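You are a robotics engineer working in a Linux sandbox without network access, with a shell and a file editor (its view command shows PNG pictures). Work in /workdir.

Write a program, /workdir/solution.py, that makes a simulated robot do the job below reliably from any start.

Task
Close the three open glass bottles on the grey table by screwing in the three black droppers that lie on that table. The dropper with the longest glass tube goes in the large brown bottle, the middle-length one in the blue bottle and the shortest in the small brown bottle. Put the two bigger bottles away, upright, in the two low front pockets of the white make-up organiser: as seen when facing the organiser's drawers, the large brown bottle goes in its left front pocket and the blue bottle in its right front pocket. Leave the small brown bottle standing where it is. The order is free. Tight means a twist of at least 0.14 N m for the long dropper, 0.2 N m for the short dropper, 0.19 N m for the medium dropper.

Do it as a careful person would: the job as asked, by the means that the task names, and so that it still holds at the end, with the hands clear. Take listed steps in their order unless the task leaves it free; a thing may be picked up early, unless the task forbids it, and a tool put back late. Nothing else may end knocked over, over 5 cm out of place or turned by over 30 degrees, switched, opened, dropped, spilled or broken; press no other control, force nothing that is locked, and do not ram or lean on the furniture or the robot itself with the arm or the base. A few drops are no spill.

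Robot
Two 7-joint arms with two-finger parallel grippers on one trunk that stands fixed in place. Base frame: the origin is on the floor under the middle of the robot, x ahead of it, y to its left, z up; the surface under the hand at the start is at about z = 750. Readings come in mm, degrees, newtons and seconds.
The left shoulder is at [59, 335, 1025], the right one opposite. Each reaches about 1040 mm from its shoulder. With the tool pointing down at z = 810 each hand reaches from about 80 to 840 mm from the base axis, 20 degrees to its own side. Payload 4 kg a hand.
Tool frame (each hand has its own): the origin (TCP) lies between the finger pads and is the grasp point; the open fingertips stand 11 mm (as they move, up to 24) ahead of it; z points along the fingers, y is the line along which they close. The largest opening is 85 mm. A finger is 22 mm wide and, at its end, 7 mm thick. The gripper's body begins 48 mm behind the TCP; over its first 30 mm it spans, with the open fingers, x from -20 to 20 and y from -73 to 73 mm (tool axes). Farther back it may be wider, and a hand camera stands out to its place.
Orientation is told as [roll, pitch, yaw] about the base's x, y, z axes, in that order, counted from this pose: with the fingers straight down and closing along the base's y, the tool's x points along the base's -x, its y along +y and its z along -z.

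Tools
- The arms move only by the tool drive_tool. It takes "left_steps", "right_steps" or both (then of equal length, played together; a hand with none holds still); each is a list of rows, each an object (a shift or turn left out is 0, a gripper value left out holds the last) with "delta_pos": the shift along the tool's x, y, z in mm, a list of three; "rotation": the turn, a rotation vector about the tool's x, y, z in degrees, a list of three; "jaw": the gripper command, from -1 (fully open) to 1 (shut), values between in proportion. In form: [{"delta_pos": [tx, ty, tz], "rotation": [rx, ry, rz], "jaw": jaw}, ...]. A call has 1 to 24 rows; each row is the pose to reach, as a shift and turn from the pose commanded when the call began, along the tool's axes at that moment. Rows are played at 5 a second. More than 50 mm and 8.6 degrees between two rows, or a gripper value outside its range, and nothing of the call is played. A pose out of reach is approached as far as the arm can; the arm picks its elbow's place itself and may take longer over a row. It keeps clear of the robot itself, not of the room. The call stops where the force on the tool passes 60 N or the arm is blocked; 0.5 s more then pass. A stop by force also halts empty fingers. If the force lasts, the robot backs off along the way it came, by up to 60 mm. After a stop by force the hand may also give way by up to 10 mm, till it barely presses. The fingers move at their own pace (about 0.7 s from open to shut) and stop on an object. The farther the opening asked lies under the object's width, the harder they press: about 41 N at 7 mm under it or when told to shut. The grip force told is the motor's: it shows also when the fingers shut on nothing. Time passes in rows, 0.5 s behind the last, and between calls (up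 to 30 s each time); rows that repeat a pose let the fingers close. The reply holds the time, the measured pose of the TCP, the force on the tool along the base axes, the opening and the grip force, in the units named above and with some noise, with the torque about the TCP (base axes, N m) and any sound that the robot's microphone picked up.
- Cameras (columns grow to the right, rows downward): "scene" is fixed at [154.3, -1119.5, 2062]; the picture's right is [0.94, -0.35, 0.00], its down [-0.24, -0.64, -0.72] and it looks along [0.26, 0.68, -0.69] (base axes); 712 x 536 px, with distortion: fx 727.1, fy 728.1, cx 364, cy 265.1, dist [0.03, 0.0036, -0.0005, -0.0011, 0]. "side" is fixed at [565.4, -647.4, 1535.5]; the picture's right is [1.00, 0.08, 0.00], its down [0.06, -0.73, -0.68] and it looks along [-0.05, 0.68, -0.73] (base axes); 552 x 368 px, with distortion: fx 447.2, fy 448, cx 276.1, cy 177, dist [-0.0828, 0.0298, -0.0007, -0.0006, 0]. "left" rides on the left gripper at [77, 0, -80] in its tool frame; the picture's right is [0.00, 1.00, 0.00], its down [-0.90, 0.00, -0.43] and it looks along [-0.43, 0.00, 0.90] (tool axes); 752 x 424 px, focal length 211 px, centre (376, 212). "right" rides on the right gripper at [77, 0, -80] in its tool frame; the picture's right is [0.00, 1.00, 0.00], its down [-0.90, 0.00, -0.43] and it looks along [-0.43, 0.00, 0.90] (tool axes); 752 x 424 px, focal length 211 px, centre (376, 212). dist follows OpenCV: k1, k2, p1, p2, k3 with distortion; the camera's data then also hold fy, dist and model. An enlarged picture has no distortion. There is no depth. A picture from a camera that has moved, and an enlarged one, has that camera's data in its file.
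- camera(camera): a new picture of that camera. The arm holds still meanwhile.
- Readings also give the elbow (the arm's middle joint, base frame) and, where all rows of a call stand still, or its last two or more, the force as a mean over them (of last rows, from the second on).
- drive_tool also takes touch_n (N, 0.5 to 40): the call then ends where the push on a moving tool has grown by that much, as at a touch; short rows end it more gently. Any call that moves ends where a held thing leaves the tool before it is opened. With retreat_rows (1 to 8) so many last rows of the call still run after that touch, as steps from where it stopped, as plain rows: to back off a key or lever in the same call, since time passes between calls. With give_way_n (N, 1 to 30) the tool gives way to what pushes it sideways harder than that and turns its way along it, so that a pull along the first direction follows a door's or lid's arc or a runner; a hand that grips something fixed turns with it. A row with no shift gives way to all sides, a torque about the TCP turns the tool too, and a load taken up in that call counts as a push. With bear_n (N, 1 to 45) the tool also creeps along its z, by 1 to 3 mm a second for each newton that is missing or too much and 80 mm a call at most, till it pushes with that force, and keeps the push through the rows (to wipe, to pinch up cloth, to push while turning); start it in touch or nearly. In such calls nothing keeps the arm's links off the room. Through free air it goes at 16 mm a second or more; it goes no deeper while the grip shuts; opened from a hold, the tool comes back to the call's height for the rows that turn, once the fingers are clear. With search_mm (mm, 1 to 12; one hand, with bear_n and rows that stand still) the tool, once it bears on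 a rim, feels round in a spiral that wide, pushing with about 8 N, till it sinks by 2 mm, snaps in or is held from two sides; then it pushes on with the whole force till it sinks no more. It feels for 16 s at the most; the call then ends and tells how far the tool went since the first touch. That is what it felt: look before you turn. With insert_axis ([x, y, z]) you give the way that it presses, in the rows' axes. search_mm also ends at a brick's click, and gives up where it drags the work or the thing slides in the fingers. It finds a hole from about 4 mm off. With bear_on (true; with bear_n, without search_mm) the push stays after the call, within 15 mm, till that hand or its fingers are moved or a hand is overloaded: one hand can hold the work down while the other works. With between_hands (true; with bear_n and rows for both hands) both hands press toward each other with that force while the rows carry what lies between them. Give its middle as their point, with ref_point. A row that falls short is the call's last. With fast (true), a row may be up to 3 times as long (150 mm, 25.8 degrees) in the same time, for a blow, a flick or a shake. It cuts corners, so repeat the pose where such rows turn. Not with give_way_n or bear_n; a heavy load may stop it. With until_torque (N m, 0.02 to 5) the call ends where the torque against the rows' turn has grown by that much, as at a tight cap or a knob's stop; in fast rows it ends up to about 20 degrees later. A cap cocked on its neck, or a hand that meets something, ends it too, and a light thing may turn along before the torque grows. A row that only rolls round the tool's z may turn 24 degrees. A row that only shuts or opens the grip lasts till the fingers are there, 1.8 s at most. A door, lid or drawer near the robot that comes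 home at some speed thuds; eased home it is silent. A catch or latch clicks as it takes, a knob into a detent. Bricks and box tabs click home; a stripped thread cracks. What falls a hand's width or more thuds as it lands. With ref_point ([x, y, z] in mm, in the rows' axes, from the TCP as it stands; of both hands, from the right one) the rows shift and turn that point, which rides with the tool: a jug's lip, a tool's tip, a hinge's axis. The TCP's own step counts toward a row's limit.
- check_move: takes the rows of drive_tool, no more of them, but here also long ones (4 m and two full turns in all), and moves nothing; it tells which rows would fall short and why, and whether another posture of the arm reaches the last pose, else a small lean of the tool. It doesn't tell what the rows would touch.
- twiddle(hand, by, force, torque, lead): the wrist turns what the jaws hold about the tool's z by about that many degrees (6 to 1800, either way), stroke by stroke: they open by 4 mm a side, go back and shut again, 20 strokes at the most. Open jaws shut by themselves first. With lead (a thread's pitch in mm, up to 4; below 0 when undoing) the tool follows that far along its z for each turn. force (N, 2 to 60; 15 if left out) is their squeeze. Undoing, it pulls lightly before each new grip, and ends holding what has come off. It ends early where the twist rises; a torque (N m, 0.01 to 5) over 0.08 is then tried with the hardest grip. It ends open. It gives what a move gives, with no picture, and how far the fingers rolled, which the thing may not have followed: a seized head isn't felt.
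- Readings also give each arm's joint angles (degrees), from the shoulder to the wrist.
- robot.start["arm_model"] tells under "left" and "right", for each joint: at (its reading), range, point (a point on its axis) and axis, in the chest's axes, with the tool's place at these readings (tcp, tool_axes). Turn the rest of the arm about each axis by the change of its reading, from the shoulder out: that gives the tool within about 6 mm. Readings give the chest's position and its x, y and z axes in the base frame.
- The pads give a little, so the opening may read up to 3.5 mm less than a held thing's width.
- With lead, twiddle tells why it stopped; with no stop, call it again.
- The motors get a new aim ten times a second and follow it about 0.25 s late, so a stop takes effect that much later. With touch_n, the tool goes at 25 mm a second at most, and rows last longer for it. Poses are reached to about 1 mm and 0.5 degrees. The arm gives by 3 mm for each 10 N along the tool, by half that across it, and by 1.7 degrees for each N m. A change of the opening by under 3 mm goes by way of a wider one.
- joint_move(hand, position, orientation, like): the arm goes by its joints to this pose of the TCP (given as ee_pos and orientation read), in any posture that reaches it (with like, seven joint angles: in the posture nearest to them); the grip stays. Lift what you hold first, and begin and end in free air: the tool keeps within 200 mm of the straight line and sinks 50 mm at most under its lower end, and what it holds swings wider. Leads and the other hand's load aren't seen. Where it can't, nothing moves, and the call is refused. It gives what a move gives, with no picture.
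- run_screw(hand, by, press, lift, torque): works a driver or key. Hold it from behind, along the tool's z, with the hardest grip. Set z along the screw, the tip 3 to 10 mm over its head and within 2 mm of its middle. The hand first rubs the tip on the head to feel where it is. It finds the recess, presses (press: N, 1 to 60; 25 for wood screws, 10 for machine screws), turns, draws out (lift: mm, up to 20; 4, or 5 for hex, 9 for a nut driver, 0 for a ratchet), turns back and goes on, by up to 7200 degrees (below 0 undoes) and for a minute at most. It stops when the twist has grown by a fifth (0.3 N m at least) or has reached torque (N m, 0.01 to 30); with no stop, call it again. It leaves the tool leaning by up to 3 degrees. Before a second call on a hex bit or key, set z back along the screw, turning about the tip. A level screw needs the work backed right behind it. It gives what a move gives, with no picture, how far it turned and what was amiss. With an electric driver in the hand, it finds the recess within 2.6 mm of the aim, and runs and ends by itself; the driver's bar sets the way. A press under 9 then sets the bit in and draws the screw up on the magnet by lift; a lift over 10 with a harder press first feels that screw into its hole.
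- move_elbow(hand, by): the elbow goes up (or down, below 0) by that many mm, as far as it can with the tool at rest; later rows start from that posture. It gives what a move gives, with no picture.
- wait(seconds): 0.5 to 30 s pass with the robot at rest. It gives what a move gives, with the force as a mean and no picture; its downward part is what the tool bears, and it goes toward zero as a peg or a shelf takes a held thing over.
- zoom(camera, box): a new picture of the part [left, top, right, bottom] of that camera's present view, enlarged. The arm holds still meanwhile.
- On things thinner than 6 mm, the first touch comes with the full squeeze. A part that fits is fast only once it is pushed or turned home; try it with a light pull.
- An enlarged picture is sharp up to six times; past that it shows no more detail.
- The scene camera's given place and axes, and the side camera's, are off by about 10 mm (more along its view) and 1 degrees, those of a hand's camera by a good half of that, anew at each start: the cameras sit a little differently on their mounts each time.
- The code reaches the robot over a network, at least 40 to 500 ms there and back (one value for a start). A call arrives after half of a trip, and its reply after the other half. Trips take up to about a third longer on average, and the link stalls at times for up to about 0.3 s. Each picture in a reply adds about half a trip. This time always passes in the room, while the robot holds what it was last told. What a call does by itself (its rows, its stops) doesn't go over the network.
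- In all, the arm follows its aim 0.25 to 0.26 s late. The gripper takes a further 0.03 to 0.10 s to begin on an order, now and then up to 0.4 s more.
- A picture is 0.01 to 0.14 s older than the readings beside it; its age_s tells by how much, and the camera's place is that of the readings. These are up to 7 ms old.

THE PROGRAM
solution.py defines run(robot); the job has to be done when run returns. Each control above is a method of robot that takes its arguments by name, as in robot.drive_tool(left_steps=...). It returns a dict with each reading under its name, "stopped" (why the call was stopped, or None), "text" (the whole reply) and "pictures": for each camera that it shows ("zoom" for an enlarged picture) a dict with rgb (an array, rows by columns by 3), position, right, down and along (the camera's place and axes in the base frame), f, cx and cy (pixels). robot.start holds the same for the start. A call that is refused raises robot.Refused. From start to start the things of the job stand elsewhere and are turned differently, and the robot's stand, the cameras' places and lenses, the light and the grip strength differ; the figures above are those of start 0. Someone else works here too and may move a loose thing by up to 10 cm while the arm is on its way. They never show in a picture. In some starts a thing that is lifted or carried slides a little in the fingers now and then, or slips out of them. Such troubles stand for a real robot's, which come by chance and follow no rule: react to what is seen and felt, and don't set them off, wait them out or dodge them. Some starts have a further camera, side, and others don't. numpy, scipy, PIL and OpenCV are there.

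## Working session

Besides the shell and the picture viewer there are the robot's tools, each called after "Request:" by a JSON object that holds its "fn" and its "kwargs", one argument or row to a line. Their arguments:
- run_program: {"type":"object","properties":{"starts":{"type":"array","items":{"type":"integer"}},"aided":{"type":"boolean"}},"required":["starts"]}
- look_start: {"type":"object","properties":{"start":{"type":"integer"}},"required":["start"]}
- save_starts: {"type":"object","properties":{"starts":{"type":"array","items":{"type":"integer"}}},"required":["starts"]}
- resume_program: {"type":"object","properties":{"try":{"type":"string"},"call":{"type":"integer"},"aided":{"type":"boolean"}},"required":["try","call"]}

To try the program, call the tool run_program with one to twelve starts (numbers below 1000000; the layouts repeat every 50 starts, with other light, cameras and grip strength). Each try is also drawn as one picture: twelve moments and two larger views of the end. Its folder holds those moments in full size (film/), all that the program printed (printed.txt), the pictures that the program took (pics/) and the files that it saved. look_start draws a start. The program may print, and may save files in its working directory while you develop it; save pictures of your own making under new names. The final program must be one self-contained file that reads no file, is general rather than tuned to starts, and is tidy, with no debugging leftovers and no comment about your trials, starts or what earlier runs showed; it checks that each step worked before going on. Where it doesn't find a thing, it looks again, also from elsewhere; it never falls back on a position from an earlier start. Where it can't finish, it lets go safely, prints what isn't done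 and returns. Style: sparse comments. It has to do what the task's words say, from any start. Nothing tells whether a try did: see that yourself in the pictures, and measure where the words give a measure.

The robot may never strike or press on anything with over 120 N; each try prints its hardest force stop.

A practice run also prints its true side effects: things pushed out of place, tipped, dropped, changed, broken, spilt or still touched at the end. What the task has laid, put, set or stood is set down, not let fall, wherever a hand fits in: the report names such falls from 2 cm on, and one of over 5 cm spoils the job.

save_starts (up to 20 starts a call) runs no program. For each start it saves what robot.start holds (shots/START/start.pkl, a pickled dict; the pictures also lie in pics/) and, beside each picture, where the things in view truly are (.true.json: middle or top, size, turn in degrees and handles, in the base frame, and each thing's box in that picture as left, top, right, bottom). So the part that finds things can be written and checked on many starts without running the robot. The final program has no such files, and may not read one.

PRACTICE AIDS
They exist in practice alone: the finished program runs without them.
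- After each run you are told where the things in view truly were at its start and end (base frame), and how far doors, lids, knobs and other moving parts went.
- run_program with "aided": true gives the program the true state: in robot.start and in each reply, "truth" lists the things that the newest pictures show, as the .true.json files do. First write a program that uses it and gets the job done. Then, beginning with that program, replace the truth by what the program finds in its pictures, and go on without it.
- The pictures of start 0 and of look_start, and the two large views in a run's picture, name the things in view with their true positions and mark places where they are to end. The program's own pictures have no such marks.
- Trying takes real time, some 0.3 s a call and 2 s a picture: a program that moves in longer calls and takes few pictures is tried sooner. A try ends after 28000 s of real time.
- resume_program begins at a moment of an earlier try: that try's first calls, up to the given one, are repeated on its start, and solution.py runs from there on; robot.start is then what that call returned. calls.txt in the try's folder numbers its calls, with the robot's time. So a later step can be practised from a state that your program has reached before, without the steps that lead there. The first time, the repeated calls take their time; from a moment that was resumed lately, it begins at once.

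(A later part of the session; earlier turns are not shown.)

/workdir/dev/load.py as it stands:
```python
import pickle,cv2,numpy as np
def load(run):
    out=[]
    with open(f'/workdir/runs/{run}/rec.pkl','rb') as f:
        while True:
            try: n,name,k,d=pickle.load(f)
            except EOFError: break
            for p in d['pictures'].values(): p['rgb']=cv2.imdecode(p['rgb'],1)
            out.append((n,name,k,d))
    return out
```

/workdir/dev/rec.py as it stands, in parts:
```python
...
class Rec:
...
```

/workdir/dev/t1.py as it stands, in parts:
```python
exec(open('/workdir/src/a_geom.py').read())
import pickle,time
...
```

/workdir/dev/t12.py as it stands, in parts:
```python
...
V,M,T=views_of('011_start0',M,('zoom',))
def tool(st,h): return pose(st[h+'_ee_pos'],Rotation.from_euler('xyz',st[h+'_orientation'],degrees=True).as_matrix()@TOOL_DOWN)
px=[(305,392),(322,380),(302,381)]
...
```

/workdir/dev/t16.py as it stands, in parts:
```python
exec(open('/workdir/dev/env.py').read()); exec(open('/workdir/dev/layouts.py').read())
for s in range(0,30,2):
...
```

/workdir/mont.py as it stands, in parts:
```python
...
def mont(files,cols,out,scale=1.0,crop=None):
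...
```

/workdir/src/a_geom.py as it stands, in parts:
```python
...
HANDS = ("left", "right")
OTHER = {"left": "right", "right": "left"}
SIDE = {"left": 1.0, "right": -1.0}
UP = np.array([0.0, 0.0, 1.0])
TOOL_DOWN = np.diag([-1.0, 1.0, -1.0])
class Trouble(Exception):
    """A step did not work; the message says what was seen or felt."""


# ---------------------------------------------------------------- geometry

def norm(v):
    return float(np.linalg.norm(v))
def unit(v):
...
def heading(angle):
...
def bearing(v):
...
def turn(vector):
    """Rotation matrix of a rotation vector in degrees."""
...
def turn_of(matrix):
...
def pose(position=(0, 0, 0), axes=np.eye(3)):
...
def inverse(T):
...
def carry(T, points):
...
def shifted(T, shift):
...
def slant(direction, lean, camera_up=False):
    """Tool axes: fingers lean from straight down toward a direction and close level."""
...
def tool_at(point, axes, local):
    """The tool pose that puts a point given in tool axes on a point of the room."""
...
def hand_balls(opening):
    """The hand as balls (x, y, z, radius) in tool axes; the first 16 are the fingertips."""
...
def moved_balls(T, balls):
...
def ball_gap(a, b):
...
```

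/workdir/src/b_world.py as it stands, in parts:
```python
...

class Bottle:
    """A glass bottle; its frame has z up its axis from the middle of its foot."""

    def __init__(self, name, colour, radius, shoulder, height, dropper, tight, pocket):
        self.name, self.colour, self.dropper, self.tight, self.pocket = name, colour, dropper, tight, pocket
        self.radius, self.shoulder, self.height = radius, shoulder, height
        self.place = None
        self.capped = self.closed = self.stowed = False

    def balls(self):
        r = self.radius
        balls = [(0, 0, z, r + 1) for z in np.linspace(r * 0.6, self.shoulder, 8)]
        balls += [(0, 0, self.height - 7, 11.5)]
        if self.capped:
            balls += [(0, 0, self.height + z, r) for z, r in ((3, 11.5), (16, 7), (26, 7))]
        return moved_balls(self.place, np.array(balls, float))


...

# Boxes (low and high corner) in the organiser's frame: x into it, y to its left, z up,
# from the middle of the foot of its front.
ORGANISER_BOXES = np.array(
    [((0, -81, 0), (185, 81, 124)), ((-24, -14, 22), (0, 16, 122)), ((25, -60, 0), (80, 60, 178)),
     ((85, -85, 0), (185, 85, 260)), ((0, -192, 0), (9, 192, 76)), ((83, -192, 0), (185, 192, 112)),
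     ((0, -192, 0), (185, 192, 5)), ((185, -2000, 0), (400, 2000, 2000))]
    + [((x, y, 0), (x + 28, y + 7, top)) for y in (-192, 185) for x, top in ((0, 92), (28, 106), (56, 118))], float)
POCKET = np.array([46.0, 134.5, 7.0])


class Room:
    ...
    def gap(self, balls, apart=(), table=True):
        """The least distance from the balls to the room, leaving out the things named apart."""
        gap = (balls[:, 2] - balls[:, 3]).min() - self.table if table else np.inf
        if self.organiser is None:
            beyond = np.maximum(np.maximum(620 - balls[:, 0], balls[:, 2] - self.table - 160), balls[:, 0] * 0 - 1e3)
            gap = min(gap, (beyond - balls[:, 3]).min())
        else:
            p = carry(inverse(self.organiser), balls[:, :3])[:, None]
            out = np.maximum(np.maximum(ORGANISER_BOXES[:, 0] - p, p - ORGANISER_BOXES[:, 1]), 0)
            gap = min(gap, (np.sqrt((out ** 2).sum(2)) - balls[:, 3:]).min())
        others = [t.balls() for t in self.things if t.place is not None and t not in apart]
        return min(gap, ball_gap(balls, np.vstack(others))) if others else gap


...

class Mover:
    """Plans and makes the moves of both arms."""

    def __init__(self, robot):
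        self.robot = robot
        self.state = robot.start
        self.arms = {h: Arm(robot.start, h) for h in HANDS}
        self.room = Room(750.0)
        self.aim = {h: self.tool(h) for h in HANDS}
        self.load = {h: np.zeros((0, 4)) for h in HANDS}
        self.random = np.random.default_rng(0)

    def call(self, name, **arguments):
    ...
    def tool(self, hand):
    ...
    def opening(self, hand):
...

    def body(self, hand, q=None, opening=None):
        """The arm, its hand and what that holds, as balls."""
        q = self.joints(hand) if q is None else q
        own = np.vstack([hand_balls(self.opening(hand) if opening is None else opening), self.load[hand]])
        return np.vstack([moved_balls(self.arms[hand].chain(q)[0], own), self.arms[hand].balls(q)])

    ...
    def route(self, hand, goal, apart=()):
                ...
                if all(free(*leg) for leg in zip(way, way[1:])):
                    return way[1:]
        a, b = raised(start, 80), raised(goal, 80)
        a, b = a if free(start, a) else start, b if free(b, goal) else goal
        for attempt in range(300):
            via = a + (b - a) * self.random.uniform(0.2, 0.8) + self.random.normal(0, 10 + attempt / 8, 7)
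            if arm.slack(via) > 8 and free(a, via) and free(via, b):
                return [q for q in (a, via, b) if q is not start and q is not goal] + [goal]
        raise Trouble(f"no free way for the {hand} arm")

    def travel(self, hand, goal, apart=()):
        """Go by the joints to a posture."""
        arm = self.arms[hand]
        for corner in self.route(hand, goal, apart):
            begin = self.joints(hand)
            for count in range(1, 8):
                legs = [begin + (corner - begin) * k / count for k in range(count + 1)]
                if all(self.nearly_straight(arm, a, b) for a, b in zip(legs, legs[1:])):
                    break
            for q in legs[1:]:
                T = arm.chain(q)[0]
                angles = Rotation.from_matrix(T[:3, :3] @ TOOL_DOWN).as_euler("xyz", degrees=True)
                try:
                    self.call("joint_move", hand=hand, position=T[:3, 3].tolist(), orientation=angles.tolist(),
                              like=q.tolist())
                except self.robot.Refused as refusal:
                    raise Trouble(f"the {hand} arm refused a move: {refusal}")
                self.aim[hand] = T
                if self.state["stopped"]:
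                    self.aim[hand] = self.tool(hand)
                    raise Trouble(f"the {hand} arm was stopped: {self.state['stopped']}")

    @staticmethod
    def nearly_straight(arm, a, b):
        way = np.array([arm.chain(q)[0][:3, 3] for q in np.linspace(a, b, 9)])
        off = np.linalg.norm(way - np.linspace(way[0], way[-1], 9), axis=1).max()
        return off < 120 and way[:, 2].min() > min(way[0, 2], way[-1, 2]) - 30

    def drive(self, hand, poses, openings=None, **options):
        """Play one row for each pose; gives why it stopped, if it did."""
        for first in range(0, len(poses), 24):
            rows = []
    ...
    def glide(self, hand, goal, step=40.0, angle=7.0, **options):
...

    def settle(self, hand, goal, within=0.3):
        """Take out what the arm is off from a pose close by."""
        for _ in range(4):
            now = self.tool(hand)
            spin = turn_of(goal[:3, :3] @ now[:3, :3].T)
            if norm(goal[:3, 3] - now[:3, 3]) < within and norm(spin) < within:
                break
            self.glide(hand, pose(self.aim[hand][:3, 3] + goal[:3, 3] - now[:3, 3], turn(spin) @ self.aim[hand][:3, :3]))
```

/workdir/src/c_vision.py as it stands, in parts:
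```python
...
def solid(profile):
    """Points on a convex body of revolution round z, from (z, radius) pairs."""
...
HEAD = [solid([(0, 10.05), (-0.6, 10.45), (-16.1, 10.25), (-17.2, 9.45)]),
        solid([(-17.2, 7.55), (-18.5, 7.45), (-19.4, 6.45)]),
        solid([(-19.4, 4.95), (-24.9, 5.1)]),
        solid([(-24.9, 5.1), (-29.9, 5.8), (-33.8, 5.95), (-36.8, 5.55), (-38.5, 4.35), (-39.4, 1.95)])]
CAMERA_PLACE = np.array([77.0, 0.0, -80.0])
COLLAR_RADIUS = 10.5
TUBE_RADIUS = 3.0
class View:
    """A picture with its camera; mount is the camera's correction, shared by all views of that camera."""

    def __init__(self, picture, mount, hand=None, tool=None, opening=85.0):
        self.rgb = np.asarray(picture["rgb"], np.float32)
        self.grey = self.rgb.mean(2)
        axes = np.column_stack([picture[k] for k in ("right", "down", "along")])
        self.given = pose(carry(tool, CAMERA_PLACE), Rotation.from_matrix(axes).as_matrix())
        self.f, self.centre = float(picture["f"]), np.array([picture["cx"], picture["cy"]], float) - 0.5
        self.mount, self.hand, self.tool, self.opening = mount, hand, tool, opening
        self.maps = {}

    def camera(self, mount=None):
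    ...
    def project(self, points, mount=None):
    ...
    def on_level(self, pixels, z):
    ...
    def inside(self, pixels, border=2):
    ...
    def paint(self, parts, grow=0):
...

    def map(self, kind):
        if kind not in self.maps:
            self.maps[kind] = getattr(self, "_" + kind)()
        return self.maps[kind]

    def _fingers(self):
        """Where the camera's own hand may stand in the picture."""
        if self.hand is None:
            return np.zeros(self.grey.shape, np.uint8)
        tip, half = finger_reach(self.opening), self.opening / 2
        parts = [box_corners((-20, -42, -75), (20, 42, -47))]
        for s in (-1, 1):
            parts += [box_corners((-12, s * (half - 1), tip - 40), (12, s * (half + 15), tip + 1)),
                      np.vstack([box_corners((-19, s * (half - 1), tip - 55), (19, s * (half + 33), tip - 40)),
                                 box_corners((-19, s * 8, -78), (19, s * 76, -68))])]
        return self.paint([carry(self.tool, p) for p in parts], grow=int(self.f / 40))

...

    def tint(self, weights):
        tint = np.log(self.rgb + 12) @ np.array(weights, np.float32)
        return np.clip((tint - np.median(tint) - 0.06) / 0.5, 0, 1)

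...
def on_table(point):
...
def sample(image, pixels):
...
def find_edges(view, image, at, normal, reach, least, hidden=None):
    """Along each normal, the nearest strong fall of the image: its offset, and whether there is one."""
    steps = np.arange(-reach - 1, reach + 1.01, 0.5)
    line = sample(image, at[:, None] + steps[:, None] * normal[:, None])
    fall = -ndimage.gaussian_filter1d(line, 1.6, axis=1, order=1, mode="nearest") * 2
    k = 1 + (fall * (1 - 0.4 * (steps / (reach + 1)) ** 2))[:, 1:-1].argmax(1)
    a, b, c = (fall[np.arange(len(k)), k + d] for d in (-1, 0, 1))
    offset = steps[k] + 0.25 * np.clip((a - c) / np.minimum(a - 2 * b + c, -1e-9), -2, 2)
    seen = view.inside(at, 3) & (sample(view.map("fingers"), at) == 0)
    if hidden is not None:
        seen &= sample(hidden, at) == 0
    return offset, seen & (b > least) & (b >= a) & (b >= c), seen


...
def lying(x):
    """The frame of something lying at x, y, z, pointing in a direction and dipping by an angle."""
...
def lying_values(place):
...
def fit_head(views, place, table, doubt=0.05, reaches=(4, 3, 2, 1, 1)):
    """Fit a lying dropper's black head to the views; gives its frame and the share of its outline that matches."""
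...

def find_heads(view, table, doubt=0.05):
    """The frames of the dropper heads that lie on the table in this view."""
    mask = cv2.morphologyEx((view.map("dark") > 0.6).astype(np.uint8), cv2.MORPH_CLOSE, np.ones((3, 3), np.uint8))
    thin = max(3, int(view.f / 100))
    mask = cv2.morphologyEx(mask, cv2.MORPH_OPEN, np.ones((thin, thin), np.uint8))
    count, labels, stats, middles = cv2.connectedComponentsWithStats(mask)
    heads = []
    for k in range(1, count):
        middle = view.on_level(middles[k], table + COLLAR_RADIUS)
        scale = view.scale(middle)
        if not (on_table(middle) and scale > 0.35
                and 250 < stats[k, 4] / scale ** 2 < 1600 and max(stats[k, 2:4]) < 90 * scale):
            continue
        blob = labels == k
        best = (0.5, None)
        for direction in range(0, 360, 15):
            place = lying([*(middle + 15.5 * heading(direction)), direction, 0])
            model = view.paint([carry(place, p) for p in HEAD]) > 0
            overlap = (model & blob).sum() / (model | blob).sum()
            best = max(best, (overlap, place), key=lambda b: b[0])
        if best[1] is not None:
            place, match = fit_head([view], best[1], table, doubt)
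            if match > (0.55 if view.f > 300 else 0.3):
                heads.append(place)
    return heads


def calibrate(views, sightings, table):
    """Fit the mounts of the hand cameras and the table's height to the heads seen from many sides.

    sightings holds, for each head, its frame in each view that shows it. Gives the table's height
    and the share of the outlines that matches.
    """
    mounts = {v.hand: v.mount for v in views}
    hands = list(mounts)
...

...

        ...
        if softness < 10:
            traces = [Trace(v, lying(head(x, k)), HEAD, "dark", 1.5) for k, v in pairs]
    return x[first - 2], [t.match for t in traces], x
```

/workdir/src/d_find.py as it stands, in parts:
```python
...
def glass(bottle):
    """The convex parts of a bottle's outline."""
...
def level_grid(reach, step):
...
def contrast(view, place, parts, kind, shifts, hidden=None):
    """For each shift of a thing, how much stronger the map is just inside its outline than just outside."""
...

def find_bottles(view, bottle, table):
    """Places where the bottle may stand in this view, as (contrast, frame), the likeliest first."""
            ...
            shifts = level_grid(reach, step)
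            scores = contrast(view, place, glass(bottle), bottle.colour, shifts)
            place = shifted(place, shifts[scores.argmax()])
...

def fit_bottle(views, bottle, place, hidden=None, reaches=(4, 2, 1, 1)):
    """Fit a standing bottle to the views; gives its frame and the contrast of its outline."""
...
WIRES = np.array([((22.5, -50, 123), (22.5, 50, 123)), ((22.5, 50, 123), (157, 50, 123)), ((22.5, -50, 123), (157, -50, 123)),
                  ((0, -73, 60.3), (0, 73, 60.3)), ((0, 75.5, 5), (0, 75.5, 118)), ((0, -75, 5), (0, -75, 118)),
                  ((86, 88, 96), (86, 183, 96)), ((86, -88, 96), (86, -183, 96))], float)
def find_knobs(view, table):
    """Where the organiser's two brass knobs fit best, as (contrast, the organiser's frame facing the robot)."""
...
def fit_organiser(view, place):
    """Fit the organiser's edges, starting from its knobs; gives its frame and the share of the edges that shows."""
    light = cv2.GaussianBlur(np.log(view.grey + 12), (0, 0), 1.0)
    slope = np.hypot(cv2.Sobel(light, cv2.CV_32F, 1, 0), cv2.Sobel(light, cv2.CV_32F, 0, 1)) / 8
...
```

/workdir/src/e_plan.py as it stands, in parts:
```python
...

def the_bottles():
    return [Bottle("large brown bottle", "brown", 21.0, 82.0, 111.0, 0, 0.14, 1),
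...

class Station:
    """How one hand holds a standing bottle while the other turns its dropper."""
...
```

```bash
cd /workdir; python3 - <<'E'
s=open('src/b_world.py').read()
a=s.index('class Bottle:'); b=s.index('# Boxes (low and high corner)')
s=s[:a]+'''class Thing:
    """Something loose; place is its frame in the room, or None while it is held or not found."""
    place = None

    def balls(self):
        return moved_balls(self.place, self.shape())


class Dropper(Thing):
    """A dropper; its frame has z along the glass tube from the middle of the collar's rim."""

    def __init__(self, name, tube):
        self.name, self.tube = name, tube

    def shape(self):
        balls = [(0, 0, -9, 12), (0, 0, -25, 7), (0, 0, -36, 7)]
        return np.array(balls + [(0, 0, z, 4) for z in np.linspace(4, self.tube - 3, 10)], float)


class Bottle(Thing):
    """A glass bottle; its frame has z up its axis from the middle of its foot."""

    def __init__(self, name, colour, radius, shoulder, height, dropper, tight, pocket):
        self.name, self.colour, self.dropper, self.tight, self.pocket = name, colour, dropper, tight, pocket
        self.radius, self.shoulder, self.height = radius, shoulder, height
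        self.capped = self.closed = self.stowed = False

    def shape(self):
        r = self.radius
        balls = [(0, 0, z, r + 1) for z in np.linspace(r, self.shoulder, 8)] + [(0, 0, self.height - 9, 11.5)]
        balls += [(0.7 * r * x, 0.7 * r * y, 0.4 * r, 0.4 * r) for x, y in ((1, 0), (-1, 0), (0, 1), (0, -1))]
        if self.capped:
            balls += [(0, 0, self.height + z, r) for z, r in ((0, 11.5), (13, 7), (23, 7))]
        return np.array(balls, float)


def the_bottles():
    return [Bottle("large brown bottle", "brown", 21.0, 82.0, 111.0, Dropper("long dropper", 89.6), 0.14, 1),
            Bottle("blue bottle", "blue", 16.2, 52.0, 79.0, Dropper("medium dropper", 57.6), 0.19, -1),
            Bottle("small brown bottle", "brown", 12.3, 36.0, 58.0, Dropper("short dropper", 36.6), 0.20, 0)]


'''+s[b:]
s=s.replace('''POCKET = np.array([46.0, 134.5, 7.0])
''','''POCKET = np.array([45.0, 134.0, 7.0])
# What is kept clear of until the table has been seen, in the base's axes from the table's height.
UNSEEN_BOXES = np.array([((0, -2000, 0), (2000, 2000, 140)), ((720, -2000, 0), (2000, 2000, 270))], float)
''')
a=s.index('        if self.organiser is None:'); b=s.index('        others = [')
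s=s[:a]+'''        frame, boxes = self.organiser, ORGANISER_BOXES
        if frame is None:
            frame, boxes = pose(self.table * UP), UNSEEN_BOXES
        p = carry(inverse(frame), balls[:, :3])[:, None]
        out = np.maximum(np.maximum(boxes[:, 0] - p, p - boxes[:, 1]), 0)
        gap = min(gap, (np.sqrt((out ** 2).sum(2)) - balls[:, 3:]).min())
'''+s[b:]
s=s.replace("        self.load = {h: np.zeros((0, 4)) for h in HANDS}\n","        self.held = {h: None for h in HANDS}\n        self.grip = {h: None for h in HANDS}\n")
s=s.replace('''        own = np.vstack([hand_balls(self.opening(hand) if opening is None else opening), self.load[hand]])
''','''        own = hand_balls(self.opening(hand) if opening is None else opening)
        if self.held[hand] is not None:
            own = np.vstack([own, moved_balls(self.grip[hand], self.held[hand].shape())])
''')
s=s.replace('''    def body(self, hand''','''    def take(self, hand, thing):
        """From now on the thing rides with the hand; grip is its frame in the tool."""
        self.held[hand], self.grip[hand], thing.place = thing, inverse(self.tool(hand)) @ thing.place, None

    def body(self, hand''')
a=s.index('    def settle(')
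s=s[:a]+'''    def settle(self, hand, goal, within=0.6):
        """Take out what the arm is off from a pose close by."""
        for _ in range(5):
            now = self.tool(hand)
            off, spin = goal[:3, 3] - now[:3, 3], turn_of(goal[:3, :3] @ now[:3, :3].T)
            if norm(off * (1, 1, 0.6)) < within and norm(spin) < within:
                break
            self.glide(hand, pose(self.aim[hand][:3, 3] + 0.7 * off, turn(0.7 * spin) @ self.aim[hand][:3, :3]))
'''
open('src/b_world.py','w').write(s)

s=open('src/c_vision.py').read()
s=s.replace('''CAMERA_PLACE = np.array([77.0, 0.0, -80.0])
''','''CAMERA = pose((77, 0, -80), np.array([(0, 1, 0), (-0.903, 0, -0.43), (-0.43, 0, 0.903)]).T)
''')
s=s.replace('''    def __init__(self, picture, mount, hand=None, tool=None, opening=85.0):''','''    def __init__(self, picture, mount, hand, tool, opening, others):''')
s=s.replace("carry(tool, CAMERA_PLACE)","carry(tool, CAMERA[:3, 3])")
s=s.replace("self.mount, self.hand, self.tool, self.opening = mount, hand, tool, opening","self.mount, self.hand, self.tool, self.opening, self.others = mount, hand, tool, opening, others")
s=s.replace('''        """Where the camera's own hand may stand in the picture."""
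        if self.hand is None:
            return np.zeros(self.grey.shape, np.uint8)
''','''        """Where the robot itself may stand in the picture."""
''')
s=s.replace('''        return self.paint([carry(self.tool, p) for p in parts], grow=int(self.f / 40))''','''        return self.paint([carry(self.tool, p) for p in parts], grow=int(self.f / 40)) | self.paint_balls(self.others)''')
s=s.replace('''    def map(self, kind):''','''    def paint_balls(self, balls):
        ring = solid([(0, 1)])[::3] @ self.camera()[:3, :3].T
        return self.paint([ball[:3] + ball[3] * ring for ball in balls])

    def map(self, kind):''')
s=s.replace('"fingers"','"robot"').replace('def _fingers','def _robot')
a=s.index('def find_heads('); b=s.index('def calibrate(')
s=s[:a]+'''def dark_patches(view, table):
    """Patches of about a dropper head's size, as (where they would lie on the table, mask)."""
    mask = cv2.morphologyEx((view.map("dark") > 0.6).astype(np.uint8), cv2.MORPH_CLOSE, np.ones((3, 3), np.uint8))
    thin = max(3, int(view.f / 100))
    mask = cv2.morphologyEx(mask * (view.map("robot") == 0), cv2.MORPH_OPEN, np.ones((thin, thin), np.uint8))
    count, labels, stats, middles = cv2.connectedComponentsWithStats(mask)
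    for k in range(1, count):
        middle = view.on_level(middles[k], table + COLLAR_RADIUS)
        scale = view.scale(middle)
        if on_table(middle) and scale > 0.35 and 200 < stats[k, 4] / scale ** 2 < 1600 and max(stats[k, 2:4]) < 90 * scale:
            yield middle, labels == k


def find_heads(view, table, doubt=0.05):
    """The frames of the dropper heads that lie on the table in an enlarged view."""
    heads = []
    for middle, patch in dark_patches(view, table):
        best = (0.5, None)
        for direction in range(0, 360, 15):
            place = lying([*(middle + 15.5 * heading(direction)), direction, 0])
            model = view.paint([carry(place, p) for p in HEAD]) > 0
            best = max(best, ((model & patch).sum() / (model | patch).sum(), place), key=lambda b: b[0])
        if best[1] is not None:
            place, match = fit_head([view], best[1], table, doubt)
            if match > 0.55:
                heads.append(place)
    return heads


'''+s[b:]
s=s.replace('''    sightings holds, for each head, its frame in each view that shows it. Gives the table's height
    and the share of the outlines that matches.''','''    sightings holds, for each head, its frame in each view that shows it. Gives the table's height,
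    the frames of the heads and, for each view, the share of the outline that matches.''')
s=s.replace('''    return x[first - 2], [t.match for t in traces], x''','''    return x[first - 2], [lying(head(x, k)) for k in range(len(sightings))], {t.view: t.match for t in traces}''')
s+='''

ACROSS = np.arange(-7, 7.01, 0.125)


def tube_marks(view, place, along, shifts, tilt, backdrop=None):
    """How strongly fine lines show on a glass tube, and beside it, at each distance along it.

    The tube is tried at each sideways shift, tilted about the first of the distances. Gives the marks
    (distance, shift) and the sideways direction.
    """
    light = view.map("light") - (0 if backdrop is None else backdrop.map("light"))
    axis = carry(place, along[:, None] * UP)
    side = unit(np.cross(place[:3, 2], axis.mean(0) - view.camera()[:3, 3]))
    offsets = np.arange(shifts[0] + ACROSS[0], shifts[-1] + ACROSS[-1] + 0.01, 0.125)
    pixels = view.project(axis[:, None] + (offsets + tilt * (along - along[0])[:, None])[..., None] * side)
    strip = ndimage.uniform_filter1d(sample(light, pixels), 7, axis=0)
    marks = np.minimum(np.abs(strip - ndimage.gaussian_filter1d(strip, 4, axis=1)), 0.05) * view.inside(pixels)
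    return np.lib.stride_tricks.sliding_window_view(marks, len(ACROSS), axis=1), side


def glassiness(marks):
    """Lines at both walls of the tube and none just outside them."""
    def band(low, high):
        return marks[..., (ACROSS >= low) & (ACROSS <= high)].mean(-1)
    walls = np.minimum(band(-3.1, -2.1), band(2.1, 3.1))
    return (walls + band(-3.1, 3.1)) / 2 - (band(-5.5, -3.9) + band(3.9, 5.5)) / 2


def tube_end(shown, along):
    """Where the tube's marks end; they surely show along its first stretch."""
    return along[np.cumsum(shown - 0.35 * np.median(shown[:40])).argmax()]


def tube_length(views, place):
    """The length of a lying dropper's tube."""
    along, shown = np.arange(5, 112, 0.5), 0.0
    for view in views:
        tried = [glassiness(tube_marks(view, place, along, (-0.75, 0.75), tilt)[0]) for tilt in np.arange(-0.1, 0.101, 0.005)]
        tried = np.concatenate(tried, axis=1)
        shown = shown + tried[:, np.cumsum(tried - 0.001, axis=0)[50:].max(0).argmax()]
    return tube_end(shown, along) + 4
'''
s=s.replace('''    def tint(self''','''    def _light(self):
        return np.log(self.grey + 12)

    def tint(self''')
open('src/c_vision.py','w').write(s)
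s=open('src/d_find.py').read()
s=s.replace('"fingers"','"robot"').replace('np.log(view.grey + 12)','view.map("light")')
s=s.replace('''def find_bottles(view, bottle, table):''','''def find_bottles(view, bottle, table, hidden=None):''').replace("bottle.colour, shifts)","bottle.colour, shifts, hidden)")
open('src/d_find.py','w').write(s)
s=open('src/e_plan.py').read()
a=s.index('def the_bottles'); b=s.index('class Station')
s=s[:a]+s[b:]
open('src/e_plan.py','w').write(s)
E
cat > src/d_look.py <<'E'


# ---------------------------------------------------------------- looking

# Ways to look, as (direction toward the hand's own side, lean, distance, camera up).
OVERVIEWS = [((660, 0), (-15, 50, 370, True)), ((520, 0), (0, 0, 340, False)), ((680, 220), (-35, 50, 330, True)),
             ((520, 260), (0, 0, 340, False)), ((700, -160), (-10, 40, 340, True)), ((720, 420), (0, 35, 340, True))]
CALIBRATION = [(0, -10, 300, False), (0, 30, 175, False), (170, 0, 250, False), (0, 45, 240, True), (-70, 45, 175, True),
               (90, 0, 230, False), (-40, 35, 210, True), (0, 10, 220, False)]


class Eyes:
    """Finds the things of the job with the hand cameras."""

    def __init__(self, mover, bottles):
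        self.mover, self.room, self.bottles = mover, mover.room, bottles
        self.droppers = [b.dropper for b in bottles]
        self.mounts = {h: np.zeros(6) for h in HANDS}
        self.doubt = 3.0

    def view(self, hand, picture):
        mover = self.mover
        return View(picture, self.mounts[hand], hand, mover.tool(hand), mover.opening(hand), mover.body(OTHER[hand]))

    def wide(self, hand):
        self.mover.call("wait", seconds=0.5)
        return self.view(hand, self.mover.call("camera", camera=hand)["pictures"][hand])

    def close(self, hand, points, margin):
        """An enlarged picture of the points, or None where they are out of view."""
        lens, mount = self.mover.robot.start["pictures"][hand], self.mounts[hand]
        p = carry(inverse(self.mover.tool(hand) @ CAMERA @ pose(mount[:3], turn(mount[3:]))), np.atleast_2d(points))
        if p[:, 2].min() < 30:
            return None
        size = np.array(lens["rgb"].shape[1::-1])
        pixels = (lens["cx"], lens["cy"]) + lens["f"] * p[:, :2] / p[:, 2:]
        middle = (pixels.min(0) + pixels.max(0)) / 2
        if (middle < 15).any() or (middle > size - 15).any():
            return None
        half = size * min(max(((np.ptp(pixels, axis=0) / 2 + margin * lens["f"] / p[:, 2].min()) / size).max(), 1 / 12), 0.45)
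        middle = np.clip(middle, half, size - half)
        box = [int(round(v)) for v in (*(middle - half), *(middle + half))]
        return self.view(hand, self.mover.call("zoom", camera=hand, box=box)["pictures"]["zoom"])

    def look_at(self, hand, target, way):
        """Bring a hand's camera to look at a point; False where the arm can't get there."""
        direction, lean, distance, camera_up = way
        axes = slant(SIDE[hand] * direction, lean, camera_up)
        goal = tool_at(target, axes, carry(CAMERA, (0, 0, distance)))
        return self.mover.reach(hand, goal)

    def heads(self, wide, near=None):
        """The dropper heads that lie in a wide view; with near, only those within 130 mm of it."""
        found = []
        for middle, _ in dark_patches(wide, self.room.table):
            if near is None or norm(middle - near) < 130:
                found += self.heads_at(wide.hand, middle, 32)
        return [h for k, h in enumerate(found) if all(norm(h[:3, 3] - g[:3, 3]) > 12 for g in found[:k])]

    def heads_at(self, hand, point, margin):
        view = self.close(hand, point, margin)
        return [] if view is None else find_heads(view, self.room.table, self.doubt)

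    def tube_view(self, hand, head):
        return self.close(hand, carry(head, [(0, 0, -5), (0, 0, 112)]), 12)

    def spot_dropper(self, hand, dropper):
        """Look for a dropper where it was last seen; True if it lies there or close by."""
        self.mover.call("wait", seconds=0.5)
        for head in self.heads_at(hand, carry(dropper.place, (0, 0, -16)), 34):
            if norm(head[:3, 3] - dropper.place[:3, 3]) < 30:
                dropper.place = head
                return True
        return False

    def cover(self, view, bottle):
        """What may hide a bottle in a view: the other bottles, and its own dropper."""
        balls = [b.balls() for b in self.bottles if b is not bottle and b.place is not None]
        if bottle.capped and bottle.place is not None:
            balls.append(bottle.balls()[-3:] + (0, 0, -3, 2))
        return view.paint_balls(np.vstack(balls)) if balls else None

    def spot_bottle(self, hand, bottle, guess=None):
        """Look for a bottle where it was last seen, or at a guess; True if it stands there or close by."""
        guess = bottle.place if guess is None else guess
        view = self.close(hand, carry(guess, [(0, 0, 0), (0, 0, bottle.height)]), bottle.radius + 8)
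        if view is None:
            return False
        hidden, shifts = self.cover(view, bottle), level_grid(14, 2.0)
        scores = contrast(view, guess, glass(bottle), bottle.colour, shifts, hidden)
        place, score = fit_bottle([view], bottle, shifted(guess, shifts[scores.argmax()]), hidden)
        if score > (0.4 if bottle.colour == "brown" else 0.25):
            bottle.place = place
            return True
        return False

    def spot_organiser(self, wide):
        score, guess = find_knobs(wide, self.room.table)
        view = self.close(wide.hand, carry(guess, WIRES.reshape(-1, 3)), 25) if score > 0.3 else None
        if view is not None:
            score, guess = find_knobs(view, self.room.table)
            if score > 0.45:
                place, score = fit_organiser(view, guess)
                if score > 0.55:
                    self.room.organiser = place
                    return True
        return False

    def overviews(self):
        """Wide views of the table from one place after another."""
        for (x, y), way in OVERVIEWS:
            for hand in sorted(HANDS, key=lambda h: (self.mover.held[h] is not None, self.mover.resting(h))):
                if self.mover.held[hand] is None and self.mover.rest(OTHER[hand]) and self.look_at(
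                        hand, (x, SIDE[hand] * y, self.room.table + 30), way):
                    yield self.wide(hand)
                    if not y:
                        break

    def search(self, bottles, heads, organiser):
        """Look over the table till these bottles, so many dropper heads and the organiser are seen; gives the heads."""
        bottles, found = list(bottles), []
        for wide in self.overviews():
            organiser = organiser and not self.spot_organiser(wide)
            for bottle in bottles[:]:
                guesses = find_bottles(wide, bottle, self.room.table, self.cover(wide, bottle))
                if any(self.spot_bottle(wide.hand, bottle, guess) for _, guess in guesses[:3]):
                    bottles.remove(bottle)
            if len(found) < heads:
                found += [h for h in self.heads(wide) if all(norm(h[:3, 3] - g[:3, 3]) > 20 for g in found)]
            if not bottles and not organiser and len(found) >= heads:
                break
        for bottle in bottles:
            bottle.place = None
        return found

    def calibrate(self, heads):
        """Look at the heads from many sides to correct the cameras; gives the heads with views of their tubes."""
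        sightings, tubes = [{} for _ in heads], [[] for _ in heads]
        for hand in sorted(HANDS, key=self.mover.resting):
            self.mover.rest(OTHER[hand])
            own = sorted(heads, key=lambda h: -SIDE[hand] * h[1, 3])[:2]
            target, count = np.mean([carry(h, (0, 0, -16)) for h in own], 0), 0
            for way in CALIBRATION:
                if count < 5 and self.look_at(hand, target, way):
                    self.mover.call("wait", seconds=0.5)
                    seen = False
                    for head, sighting, tube in zip(heads, sightings, tubes):
                        middle = carry(head, (0, 0, -16))
                        view = self.close(hand, middle, 38) if norm(middle - target) < 200 else None
                        for place in find_heads(view, self.room.table, self.doubt) if view else []:
                            if norm(place[:3, 3] - head[:3, 3]) < 22:
                                sighting[view], seen = place, True
                                if count < 2:
                                    tube.append(self.tube_view(hand, place))
                    count += seen
        kept = [k for k, sighting in enumerate(sightings) if len(sighting) > 1]
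        sightings = [sightings[k] for k in kept]
        if any(sum(v.hand == h for s in sightings for v in s) < 4 for h in HANDS):
            raise Trouble("too few good views of the droppers to correct the cameras")
        for _ in range(2):
            self.room.table, heads, match = calibrate([v for s in sightings for v in s], sightings, self.room.table)
            if min(match.values()) > 0.4:
                break
            sightings = [{v: p for v, p in s.items() if match[v] > 0.4} or s for s in sightings]
        self.doubt = 0.3
        return [(head, [v for v in tubes[k] if v]) for head, k in zip(heads, kept)]

    def survey(self):
        heads = self.search(self.bottles, 3, True)
        if not heads or self.room.organiser is None:
            raise Trouble("the droppers or the organiser are not to be seen")
        for dropper, head in zip(self.droppers, heads):
            dropper.place = head
        measured = [(tube_length(views, head), head) for head, views in self.calibrate(heads) if views]
        print('tubes', [m[0] for m in measured], self.mounts, self.room.table)
        self.name_droppers(measured, self.droppers)
        self.search(self.bottles, 0, True)

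    @staticmethod
    def name_droppers(measured, droppers):
        """Give each dropper the head whose tube has its length."""
        measured = measured + [(None, None)] * (len(droppers) - len(measured))
        best = min(itertools.permutations(measured, len(droppers)),
                   key=lambda order: sum(abs(length - d.tube) ** 1.5 for (length, _), d in zip(order, droppers) if length))
        for dropper, (_, head) in zip(droppers, best):
            dropper.place = head
E
python3 - <<'E'
s=open('/workdir/src/b_world.py').read()
s=s.replace('''    @staticmethod
    def nearly_straight''','''    def reach(self, hand, goal):
        """Go to a pose in free air; False where there is no room or no way."""
        other = self.body(OTHER[hand])
        plan = self.plan(hand, [goal], other)
        if plan is None:
            return False
        balls = self.body(hand, plan[1][0])
        if min(self.room.gap(balls), ball_gap(balls, other)) < 20:
            return False
        try:
            self.travel(hand, plan[1][0])
        except NoWay:
            return False
        return True

    def resting(self, hand):
        return norm(self.tool(hand)[:3, 3] - REST * (1, SIDE[hand], 1)) < 15

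    def rest(self, hand):
        """Take a hand out of the way, to its own side."""
        return self.resting(hand) or self.reach(hand, pose(REST * (1, SIDE[hand], 1), slant(SIDE[hand] * 50, 0)))

    @staticmethod
    def nearly_straight''')
s=s.replace('raise Trouble(f"no free way','raise NoWay(f"no free way').replace('raise Trouble(f"the {hand} arm refused','raise NoWay(f"the {hand} arm refused')
s=s.replace('''class Mover:''','''REST = np.array([400.0, 340.0, 1020.0])


class Mover:''')
open('/workdir/src/b_world.py','w').write(s)
s=open('/workdir/src/a_geom.py').read()
s=s.replace('''was seen or felt."""
''','''was seen or felt."""


class NoWay(Trouble):
    """A move could not be planned."""
''')
open('/workdir/src/a_geom.py','w').write(s)
E
cat > build.sh <<'E'
#!/bin/bash
cd /workdir; cat src/[a-z]_*.py dev/rec.py "$@" > solution.py
E
cat > dev/x_s.py <<'E'
def run(robot):
    r=Rec(robot); m=Mover(r); B=the_bottles(); e=Eyes(m,B); m.room.things=B+e.droppers
    for h in HANDS: m.rest(h)
    e.survey()
    _pk.dump((e.mounts,m.room.table,[t.place for t in m.room.things],m.room.organiser),open('cal.pkl','wb'))
    for t in m.room.things: print(t.name,None if t.place is None else (t.place[:3,3] if t in B else lying_values(t.place)))
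    print(m.room.organiser[:3,3],bearing(m.room.organiser[:3,0]))
E
./build.sh dev/x_s.py; ls src
```

```text
a_geom.py
b_world.py
c_vision.py
d_find.py
d_look.py
e_plan.py
```

Request:
{"fn": "run_program", "kwargs": {
  "starts": [1,4],
  "aided": true
}}

```text
start 1: the program ran to its end; ended at 176 s after 97 calls; force stops 0; side effects: none; picture: runs/018_start1/film.png
truly, at the start (base frame, mm): large dropper bottle middle [729.0, 129.0, 805.0], turned 31.0 degrees; lavender bottle middle [669.0, -105.0, 789.0], turned 111.0 degrees; slim dropper bottle middle [726.0, 61.0, 779.0], turned -20.0 degrees; long dropper middle [546.0, 110.0, 758.0], turned -90.0 degrees; medium dropper middle [530.0, -230.0, 760.0], turned -90.0 degrees; short dropper middle [584.0, -35.0, 761.0], turned 165.0 degrees; perfume cap middle [864.0, 36.0, 909.0], turned -82.0 degrees; perfume bottle middle [864.0, 36.0, 861.0], turned -82.0 degrees
truly, at the end (base frame, mm): large dropper bottle middle [729.0, 129.0, 805.0], turned 31.0 degrees; lavender bottle middle [669.0, -105.0, 789.0], turned 111.0 degrees; slim dropper bottle middle [726.0, 61.0, 779.0], turned -20.0 degrees; organiser right front pocket top [859.0, -115.0, 757.0], turned -90.0 degrees; short dropper middle [584.0, -35.0, 761.0], turned 165.0 degrees; long dropper middle [546.0, 110.0, 758.0], turned -90.0 degrees; medium dropper middle [530.0, -230.0, 760.0], turned -90.0 degrees; perfume cap middle [864.0, 36.0, 909.0], turned -82.0 degrees; perfume bottle middle [864.0, 36.0, 861.0], turned -82.0 degrees; organiser lid middle [893.0, 20.0, 870.0], turned to -0.0 degrees (shut 0.0, open 67.0); organiser top drawer middle [896.0, 20.0, 830.0], slid to 0.0 (shut 0.0, open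 140.0); swivel mirror middle [946.0, 20.0, 988.0], turned to 124.1 degrees (shut 0.0, open 180.0); organiser bottom drawer middle [896.0, 20.0, 773.0], slid to 0.0 (shut 0.0, open 140.0); make-up organiser middle [905.0, 19.0, 879.0], turned -90.0 degrees
truly, parts that move: organiser lid turns from 0 (shut) to 67 (open) degrees: -0 at the start, -0 to -0 on the way, -0 at the end; organiser top drawer slides from 0 (shut) to 140 (open) mm: 0 at the start, 0 to 0 on the way, 0 at the end; swivel mirror turns from 0 (shut) to 180 (open) degrees: 124.1 at the start, 124.1 to 124.1 on the way, 124.1 at the end; organiser bottom drawer slides from 0 (shut) to 140 (open) mm: 0 at the start, 0 to 0 on the way, 0 at the end
tubes [np.float64(40.5), np.float64(94.0)] {'left': array([ -3. ,  -4.8, -13.6,   0.6,   0.2,  -0. ]), 'right': array([ 3.9, -0. ,  0.5,  0.4, -0. ,  0.2])} 750.1893222363774
large brown bottle [727.7 128.  750.2]
blue bottle [ 667.8 -105.1  750.2]
small brown bottle [724.6  60.2 750.2]
long dropper [521.2 110.2 760.7  -0.2   4.8]
medium dropper None
short dropper [ 583.7  -35.7  760.7 -105.7   -0.1]
[811.5  19.5 750.2] 0.0

start 4: the program ran to its end; ended at 178 s after 91 calls; force stops 0; side effects: none; picture: runs/018_start4/film.png
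truly, at the start (base frame, mm): large dropper bottle middle [740.0, 11.0, 805.0], turned -3.0 degrees; lavender bottle middle [704.0, -199.0, 789.0], turned 51.0 degrees; slim dropper bottle middle [726.0, -112.0, 779.0], turned -20.0 degrees; long dropper middle [546.0, 160.0, 758.0], turned -90.0 degrees; short dropper middle [584.0, 15.0, 761.0], turned 165.0 degrees; medium dropper middle [529.0, -180.0, 760.0], turned -90.0 degrees
truly, at the end (base frame, mm): large dropper bottle middle [740.0, 11.0, 805.0], turned -3.0 degrees; lavender bottle middle [704.0, -199.0, 789.0], turned 51.0 degrees; slim dropper bottle middle [726.0, -112.0, 779.0], turned -20.0 degrees; organiser left front pocket top [859.0, -20.0, 757.0], turned -90.0 degrees; short dropper middle [584.0, 15.0, 761.0], turned 165.0 degrees; medium dropper middle [529.0, -180.0, 760.0], turned -90.0 degrees; long dropper middle [546.0, 160.0, 758.0], turned -90.0 degrees; perfume cap middle [863.0, -138.0, 909.0], turned -82.0 degrees; perfume bottle middle [863.0, -138.0, 861.0], turned -82.0 degrees; organiser lid middle [893.0, -154.0, 870.0], turned to -0.0 degrees (shut 0.0, open 67.0); organiser top drawer middle [896.0, -154.0, 830.0], slid to 0.0 (shut 0.0, open 140.0); swivel mirror middle [946.0, -154.0, 988.0], turned to 124.1 degrees (shut 0.0, open 180.0)
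truly, parts that move: organiser lid turns from 0 (shut) to 67 (open) degrees: -0 at the start, -0 to -0 on the way, -0 at the end; organiser top drawer slides from 0 (shut) to 140 (open) mm: 0 at the start, 0 to 0 on the way, 0 at the end; organiser bottom drawer slides from 0 (shut) to 140 (open) mm: 0 at the start, 0 to 0 on the way, 0 at the end; swivel mirror turns from 0 (shut) to 180 (open) degrees: 124.1 at the start, 124.1 to 124.1 on the way, 124.1 at the end
tubes [np.float64(40.5), np.float64(94.5), np.float64(61.0)] {'left': array([-6.5,  1. , -6.9, -0.1,  0.5,  0.5]), 'right': array([-4.5,  5.2, -1.7, -0.1, -0.3, -0. ])} 750.5078622258017
large brown bottle [739.6  11.5 750.5]
blue bottle [ 703.4 -198.   750.5]
small brown bottle [ 725.4 -111.3  750.5]
long dropper [520.9 160.3 761.1   0.    5.2]
medium dropper [ 519.7 -179.6  760.9    0.    -0.5]
short dropper [ 583.7   14.3  761.  -105.5    0.1]
[ 812.8 -152.6  750.5] 0.0
```

```bash
cd /workdir; cat > dev/env.py <<'E'
import sys,glob,time,os; sys.path.insert(0,'/workdir/dev'); sys.path.insert(0,'/workdir')
for _f in sorted(glob.glob('/workdir/src/[a-z]_*.py')): exec(compile(open(_f).read(),_f,'exec'))
from load import *; from mont import mont
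np.set_printoptions(precision=2,suppress=True,linewidth=200)
def tool_of(st,h): return pose(st[h+'_ee_pos'],Rotation.from_euler('xyz',st[h+'_orientation'],degrees=True).as_matrix()@TOOL_DOWN)
def views_of(run,mounts=None,kinds=('camera','zoom')):
    mounts=mounts or {h:np.zeros(6) for h in HANDS}; st={}; V=[]; truth={}
    for n,name,k,d in load(run):
        st.update(d)
        for t in d.get('truth',[]) or []: truth[t['name']]=t
        if name in kinds:
            for c,p in d['pictures'].items():
                h=k.get('camera',c)
                if h not in HANDS: continue
                o=OTHER[h]
                v=View(p,mounts[h],h,tool_of(st,h),st[h+'_width'],moved_balls(tool_of(st,o),hand_balls(float(np.clip(st[o+'_width'],0,85))))); v.n=n; v.truth=dict(truth); v.state=dict(st); V.append(v)
    return V,mounts,truth
def bgr(v,g=0.7,tag=True):
    im=np.ascontiguousarray((255*(v.rgb[:,:,::-1]/255.)**g).astype(np.uint8))
    if tag: cv2.putText(im,f'{v.n} {v.hand}',(5,28),0,1,(0,255,255),2)
    return im
def dots(im,uv,c=(0,255,0),s=1):
    for u in np.asarray(uv).reshape(-1,2):
        if abs(u).max()<1e4: cv2.circle(im,(int(round((u[0]+.5)*s-.5)),int(round((u[1]+.5)*s-.5))),0,c,-1)
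E
cat > dev/show.py <<'E'
exec(open('/workdir/dev/env.py').read())
run=sys.argv[1]; a,b=int(sys.argv[2]),int(sys.argv[3]); cols=int(sys.argv[4]) if len(sys.argv)>4 else 5
V,_,_=views_of(run); V=[v for v in V if a<=v.n<=b]
mont([bgr(v) for v in V],cols,'v/a.png',min(1,1500/752/cols)); print([v.n for v in V])
E
cat runs/018_start1/calls.txt | tr '\n' ';' | sed 's/ s / /g; s/joint_move/J/g'; python3 dev/show.py 018_start1 0 40
```

```text
1 2.5 J;2 4.6 J;3 11.5 J;4 18.2 J;5 19.3 wait;6 19.4 camera;7 19.9 zoom;8 22.2 zoom;9 22.6 zoom;10 23.9 zoom;11 24.2 zoom;12 24.5 zoom;13 25.0 zoom;14 25.4 zoom;15 25.7 zoom;16 26.0 zoom;17 26.3 zoom;18 26.7 zoom;19 39.6 J;20 40.7 wait;21 40.8 camera;22 41.1 zoom;23 41.5 zoom;24 41.8 zoom;25 42.1 zoom;26 42.6 zoom;27 43.0 zoom;28 45.0 J;29 46.0 wait;30 46.1 zoom;31 46.5 zoom;32 46.7 zoom;33 47.1 zoom;34 51.9 J;35 53.0 wait;36 53.1 zoom;37 53.5 zoom;38 53.7 zoom;39 54.0 zoom;40 60.2 J;41 61.3 wait;42 61.4 zoom;43 61.7 zoom;44 68.1 J;45 69.2 wait;46 69.3 zoom;47 69.7 zoom;48 71.5 J;49 77.1 J;50 78.7 J;51 79.8 wait;52 79.9 zoom;53 80.3 zoom;54 82.3 J;55 87.1 J;56 92.0 J;57 94.7 J;58 95.8 wait;59 95.9 zoom;60 96.2 zoom;61 101.7 J;62 102.8 wait;63 102.9 zoom;64 103.1 zoom;65 108.7 J;66 109.8 wait;67 109.9 zoom;68 110.2 zoom;69 110.4 zoom;70 117.6 J;71 118.7 wait;72 118.8 zoom;73 119.2 zoom;74 119.4 zoom;75 127.7 J;76 135.5 J;77 137.6 J;78 138.9 wait;79 139.0 zoom;80 139.4 zoom;81 145.2 J;82 146.3 wait;83 146.4 zoom;84 146.8 zoom;85 150.2 J;86 153.4 J;87 154.5 wait;88 154.6 zoom;89 155.0 zoom;90 165.8 J;91 171.9 J;92 173.0 wait;93 173.1 camera;94 173.4 zoom;95 174.4 zoom;96 174.8 zoom;97 175.4 zoom;[6, 7, 8, 9, 10, 11, 12, 13, 14, 15, 16, 17, 18, 21, 22, 23, 24, 25, 26, 27, 30, 31, 32, 33, 36, 37, 38, 39]
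```

View /workdir/v/a.png

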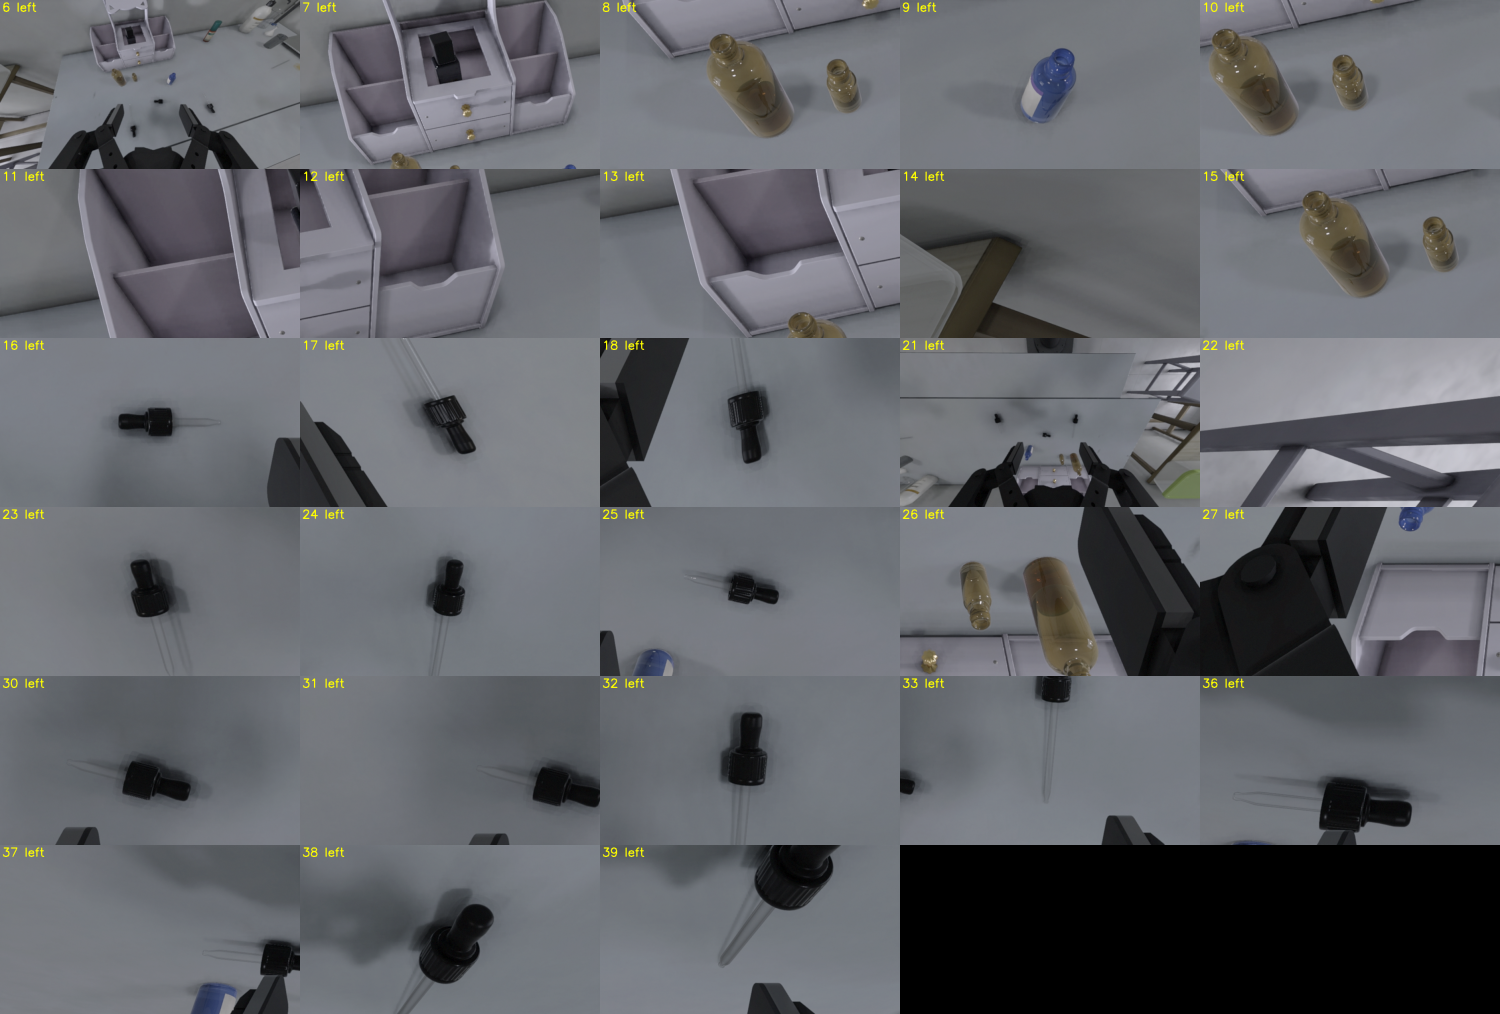

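```bash
cd /workdir; cat > dev/t17.py <<'E'
exec(open('/workdir/dev/env.py').read())
V,M,T=views_of('018_start1')
for v in V:
    if v.f>300 and (v.n in(16,17,18,23,24,25) or v.n>55): print(v.n,v.hand,[lying_values(h).round(1) for h in find_heads(v,750.,3.)])
E
python3 dev/t17.py
```

```text
16 left [array([ 582.1,  -36.8,  742.3, -105.7,   -0.1])]
17 left [array([ 517.6, -233.9,  739.3,   -0.2,    0.3])]
18 left []
23 left [array([ 533.5, -229. ,  750.4,    0.1,   -0.9])]
24 left [array([536.7, 113. , 748.9,  -0.9,   2.8])]
25 left [array([ 600.1,  -34.4,  748.7, -104.9,    0.9])]
59 right []
60 right [array([ 522.9, -233.6,  761.2,    0.3,   -1.5])]
63 right []
64 right [array([ 519.4, -233. ,  762. ,   -0.6,   -0.2])]
67 right [array([ 581.1,  -31.8,  761. , -105.8,    0.3])]
68 right []
69 right []
72 right [array([ 581.3,  -32. ,  760.7, -105.4,   -0.2])]
73 right []
74 right []
79 right [array([ 579.1,  -36.5,  760.3, -105.4,    0.1])]
80 right []
83 right [array([ 580.2,  -36.6,  758. , -105.3,    1.2])]
84 right [array([ 516.4, -231.7,  763. ,   -1.4,    0.7])]
88 right [array([ 579.5,  -34.3,  760.7, -105.4,   -0.1])]
89 right [array([ 516. , -228.5,  760.8,   -0.4,    0.4])]
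94 right []
95 right []
96 right []
97 right []
```

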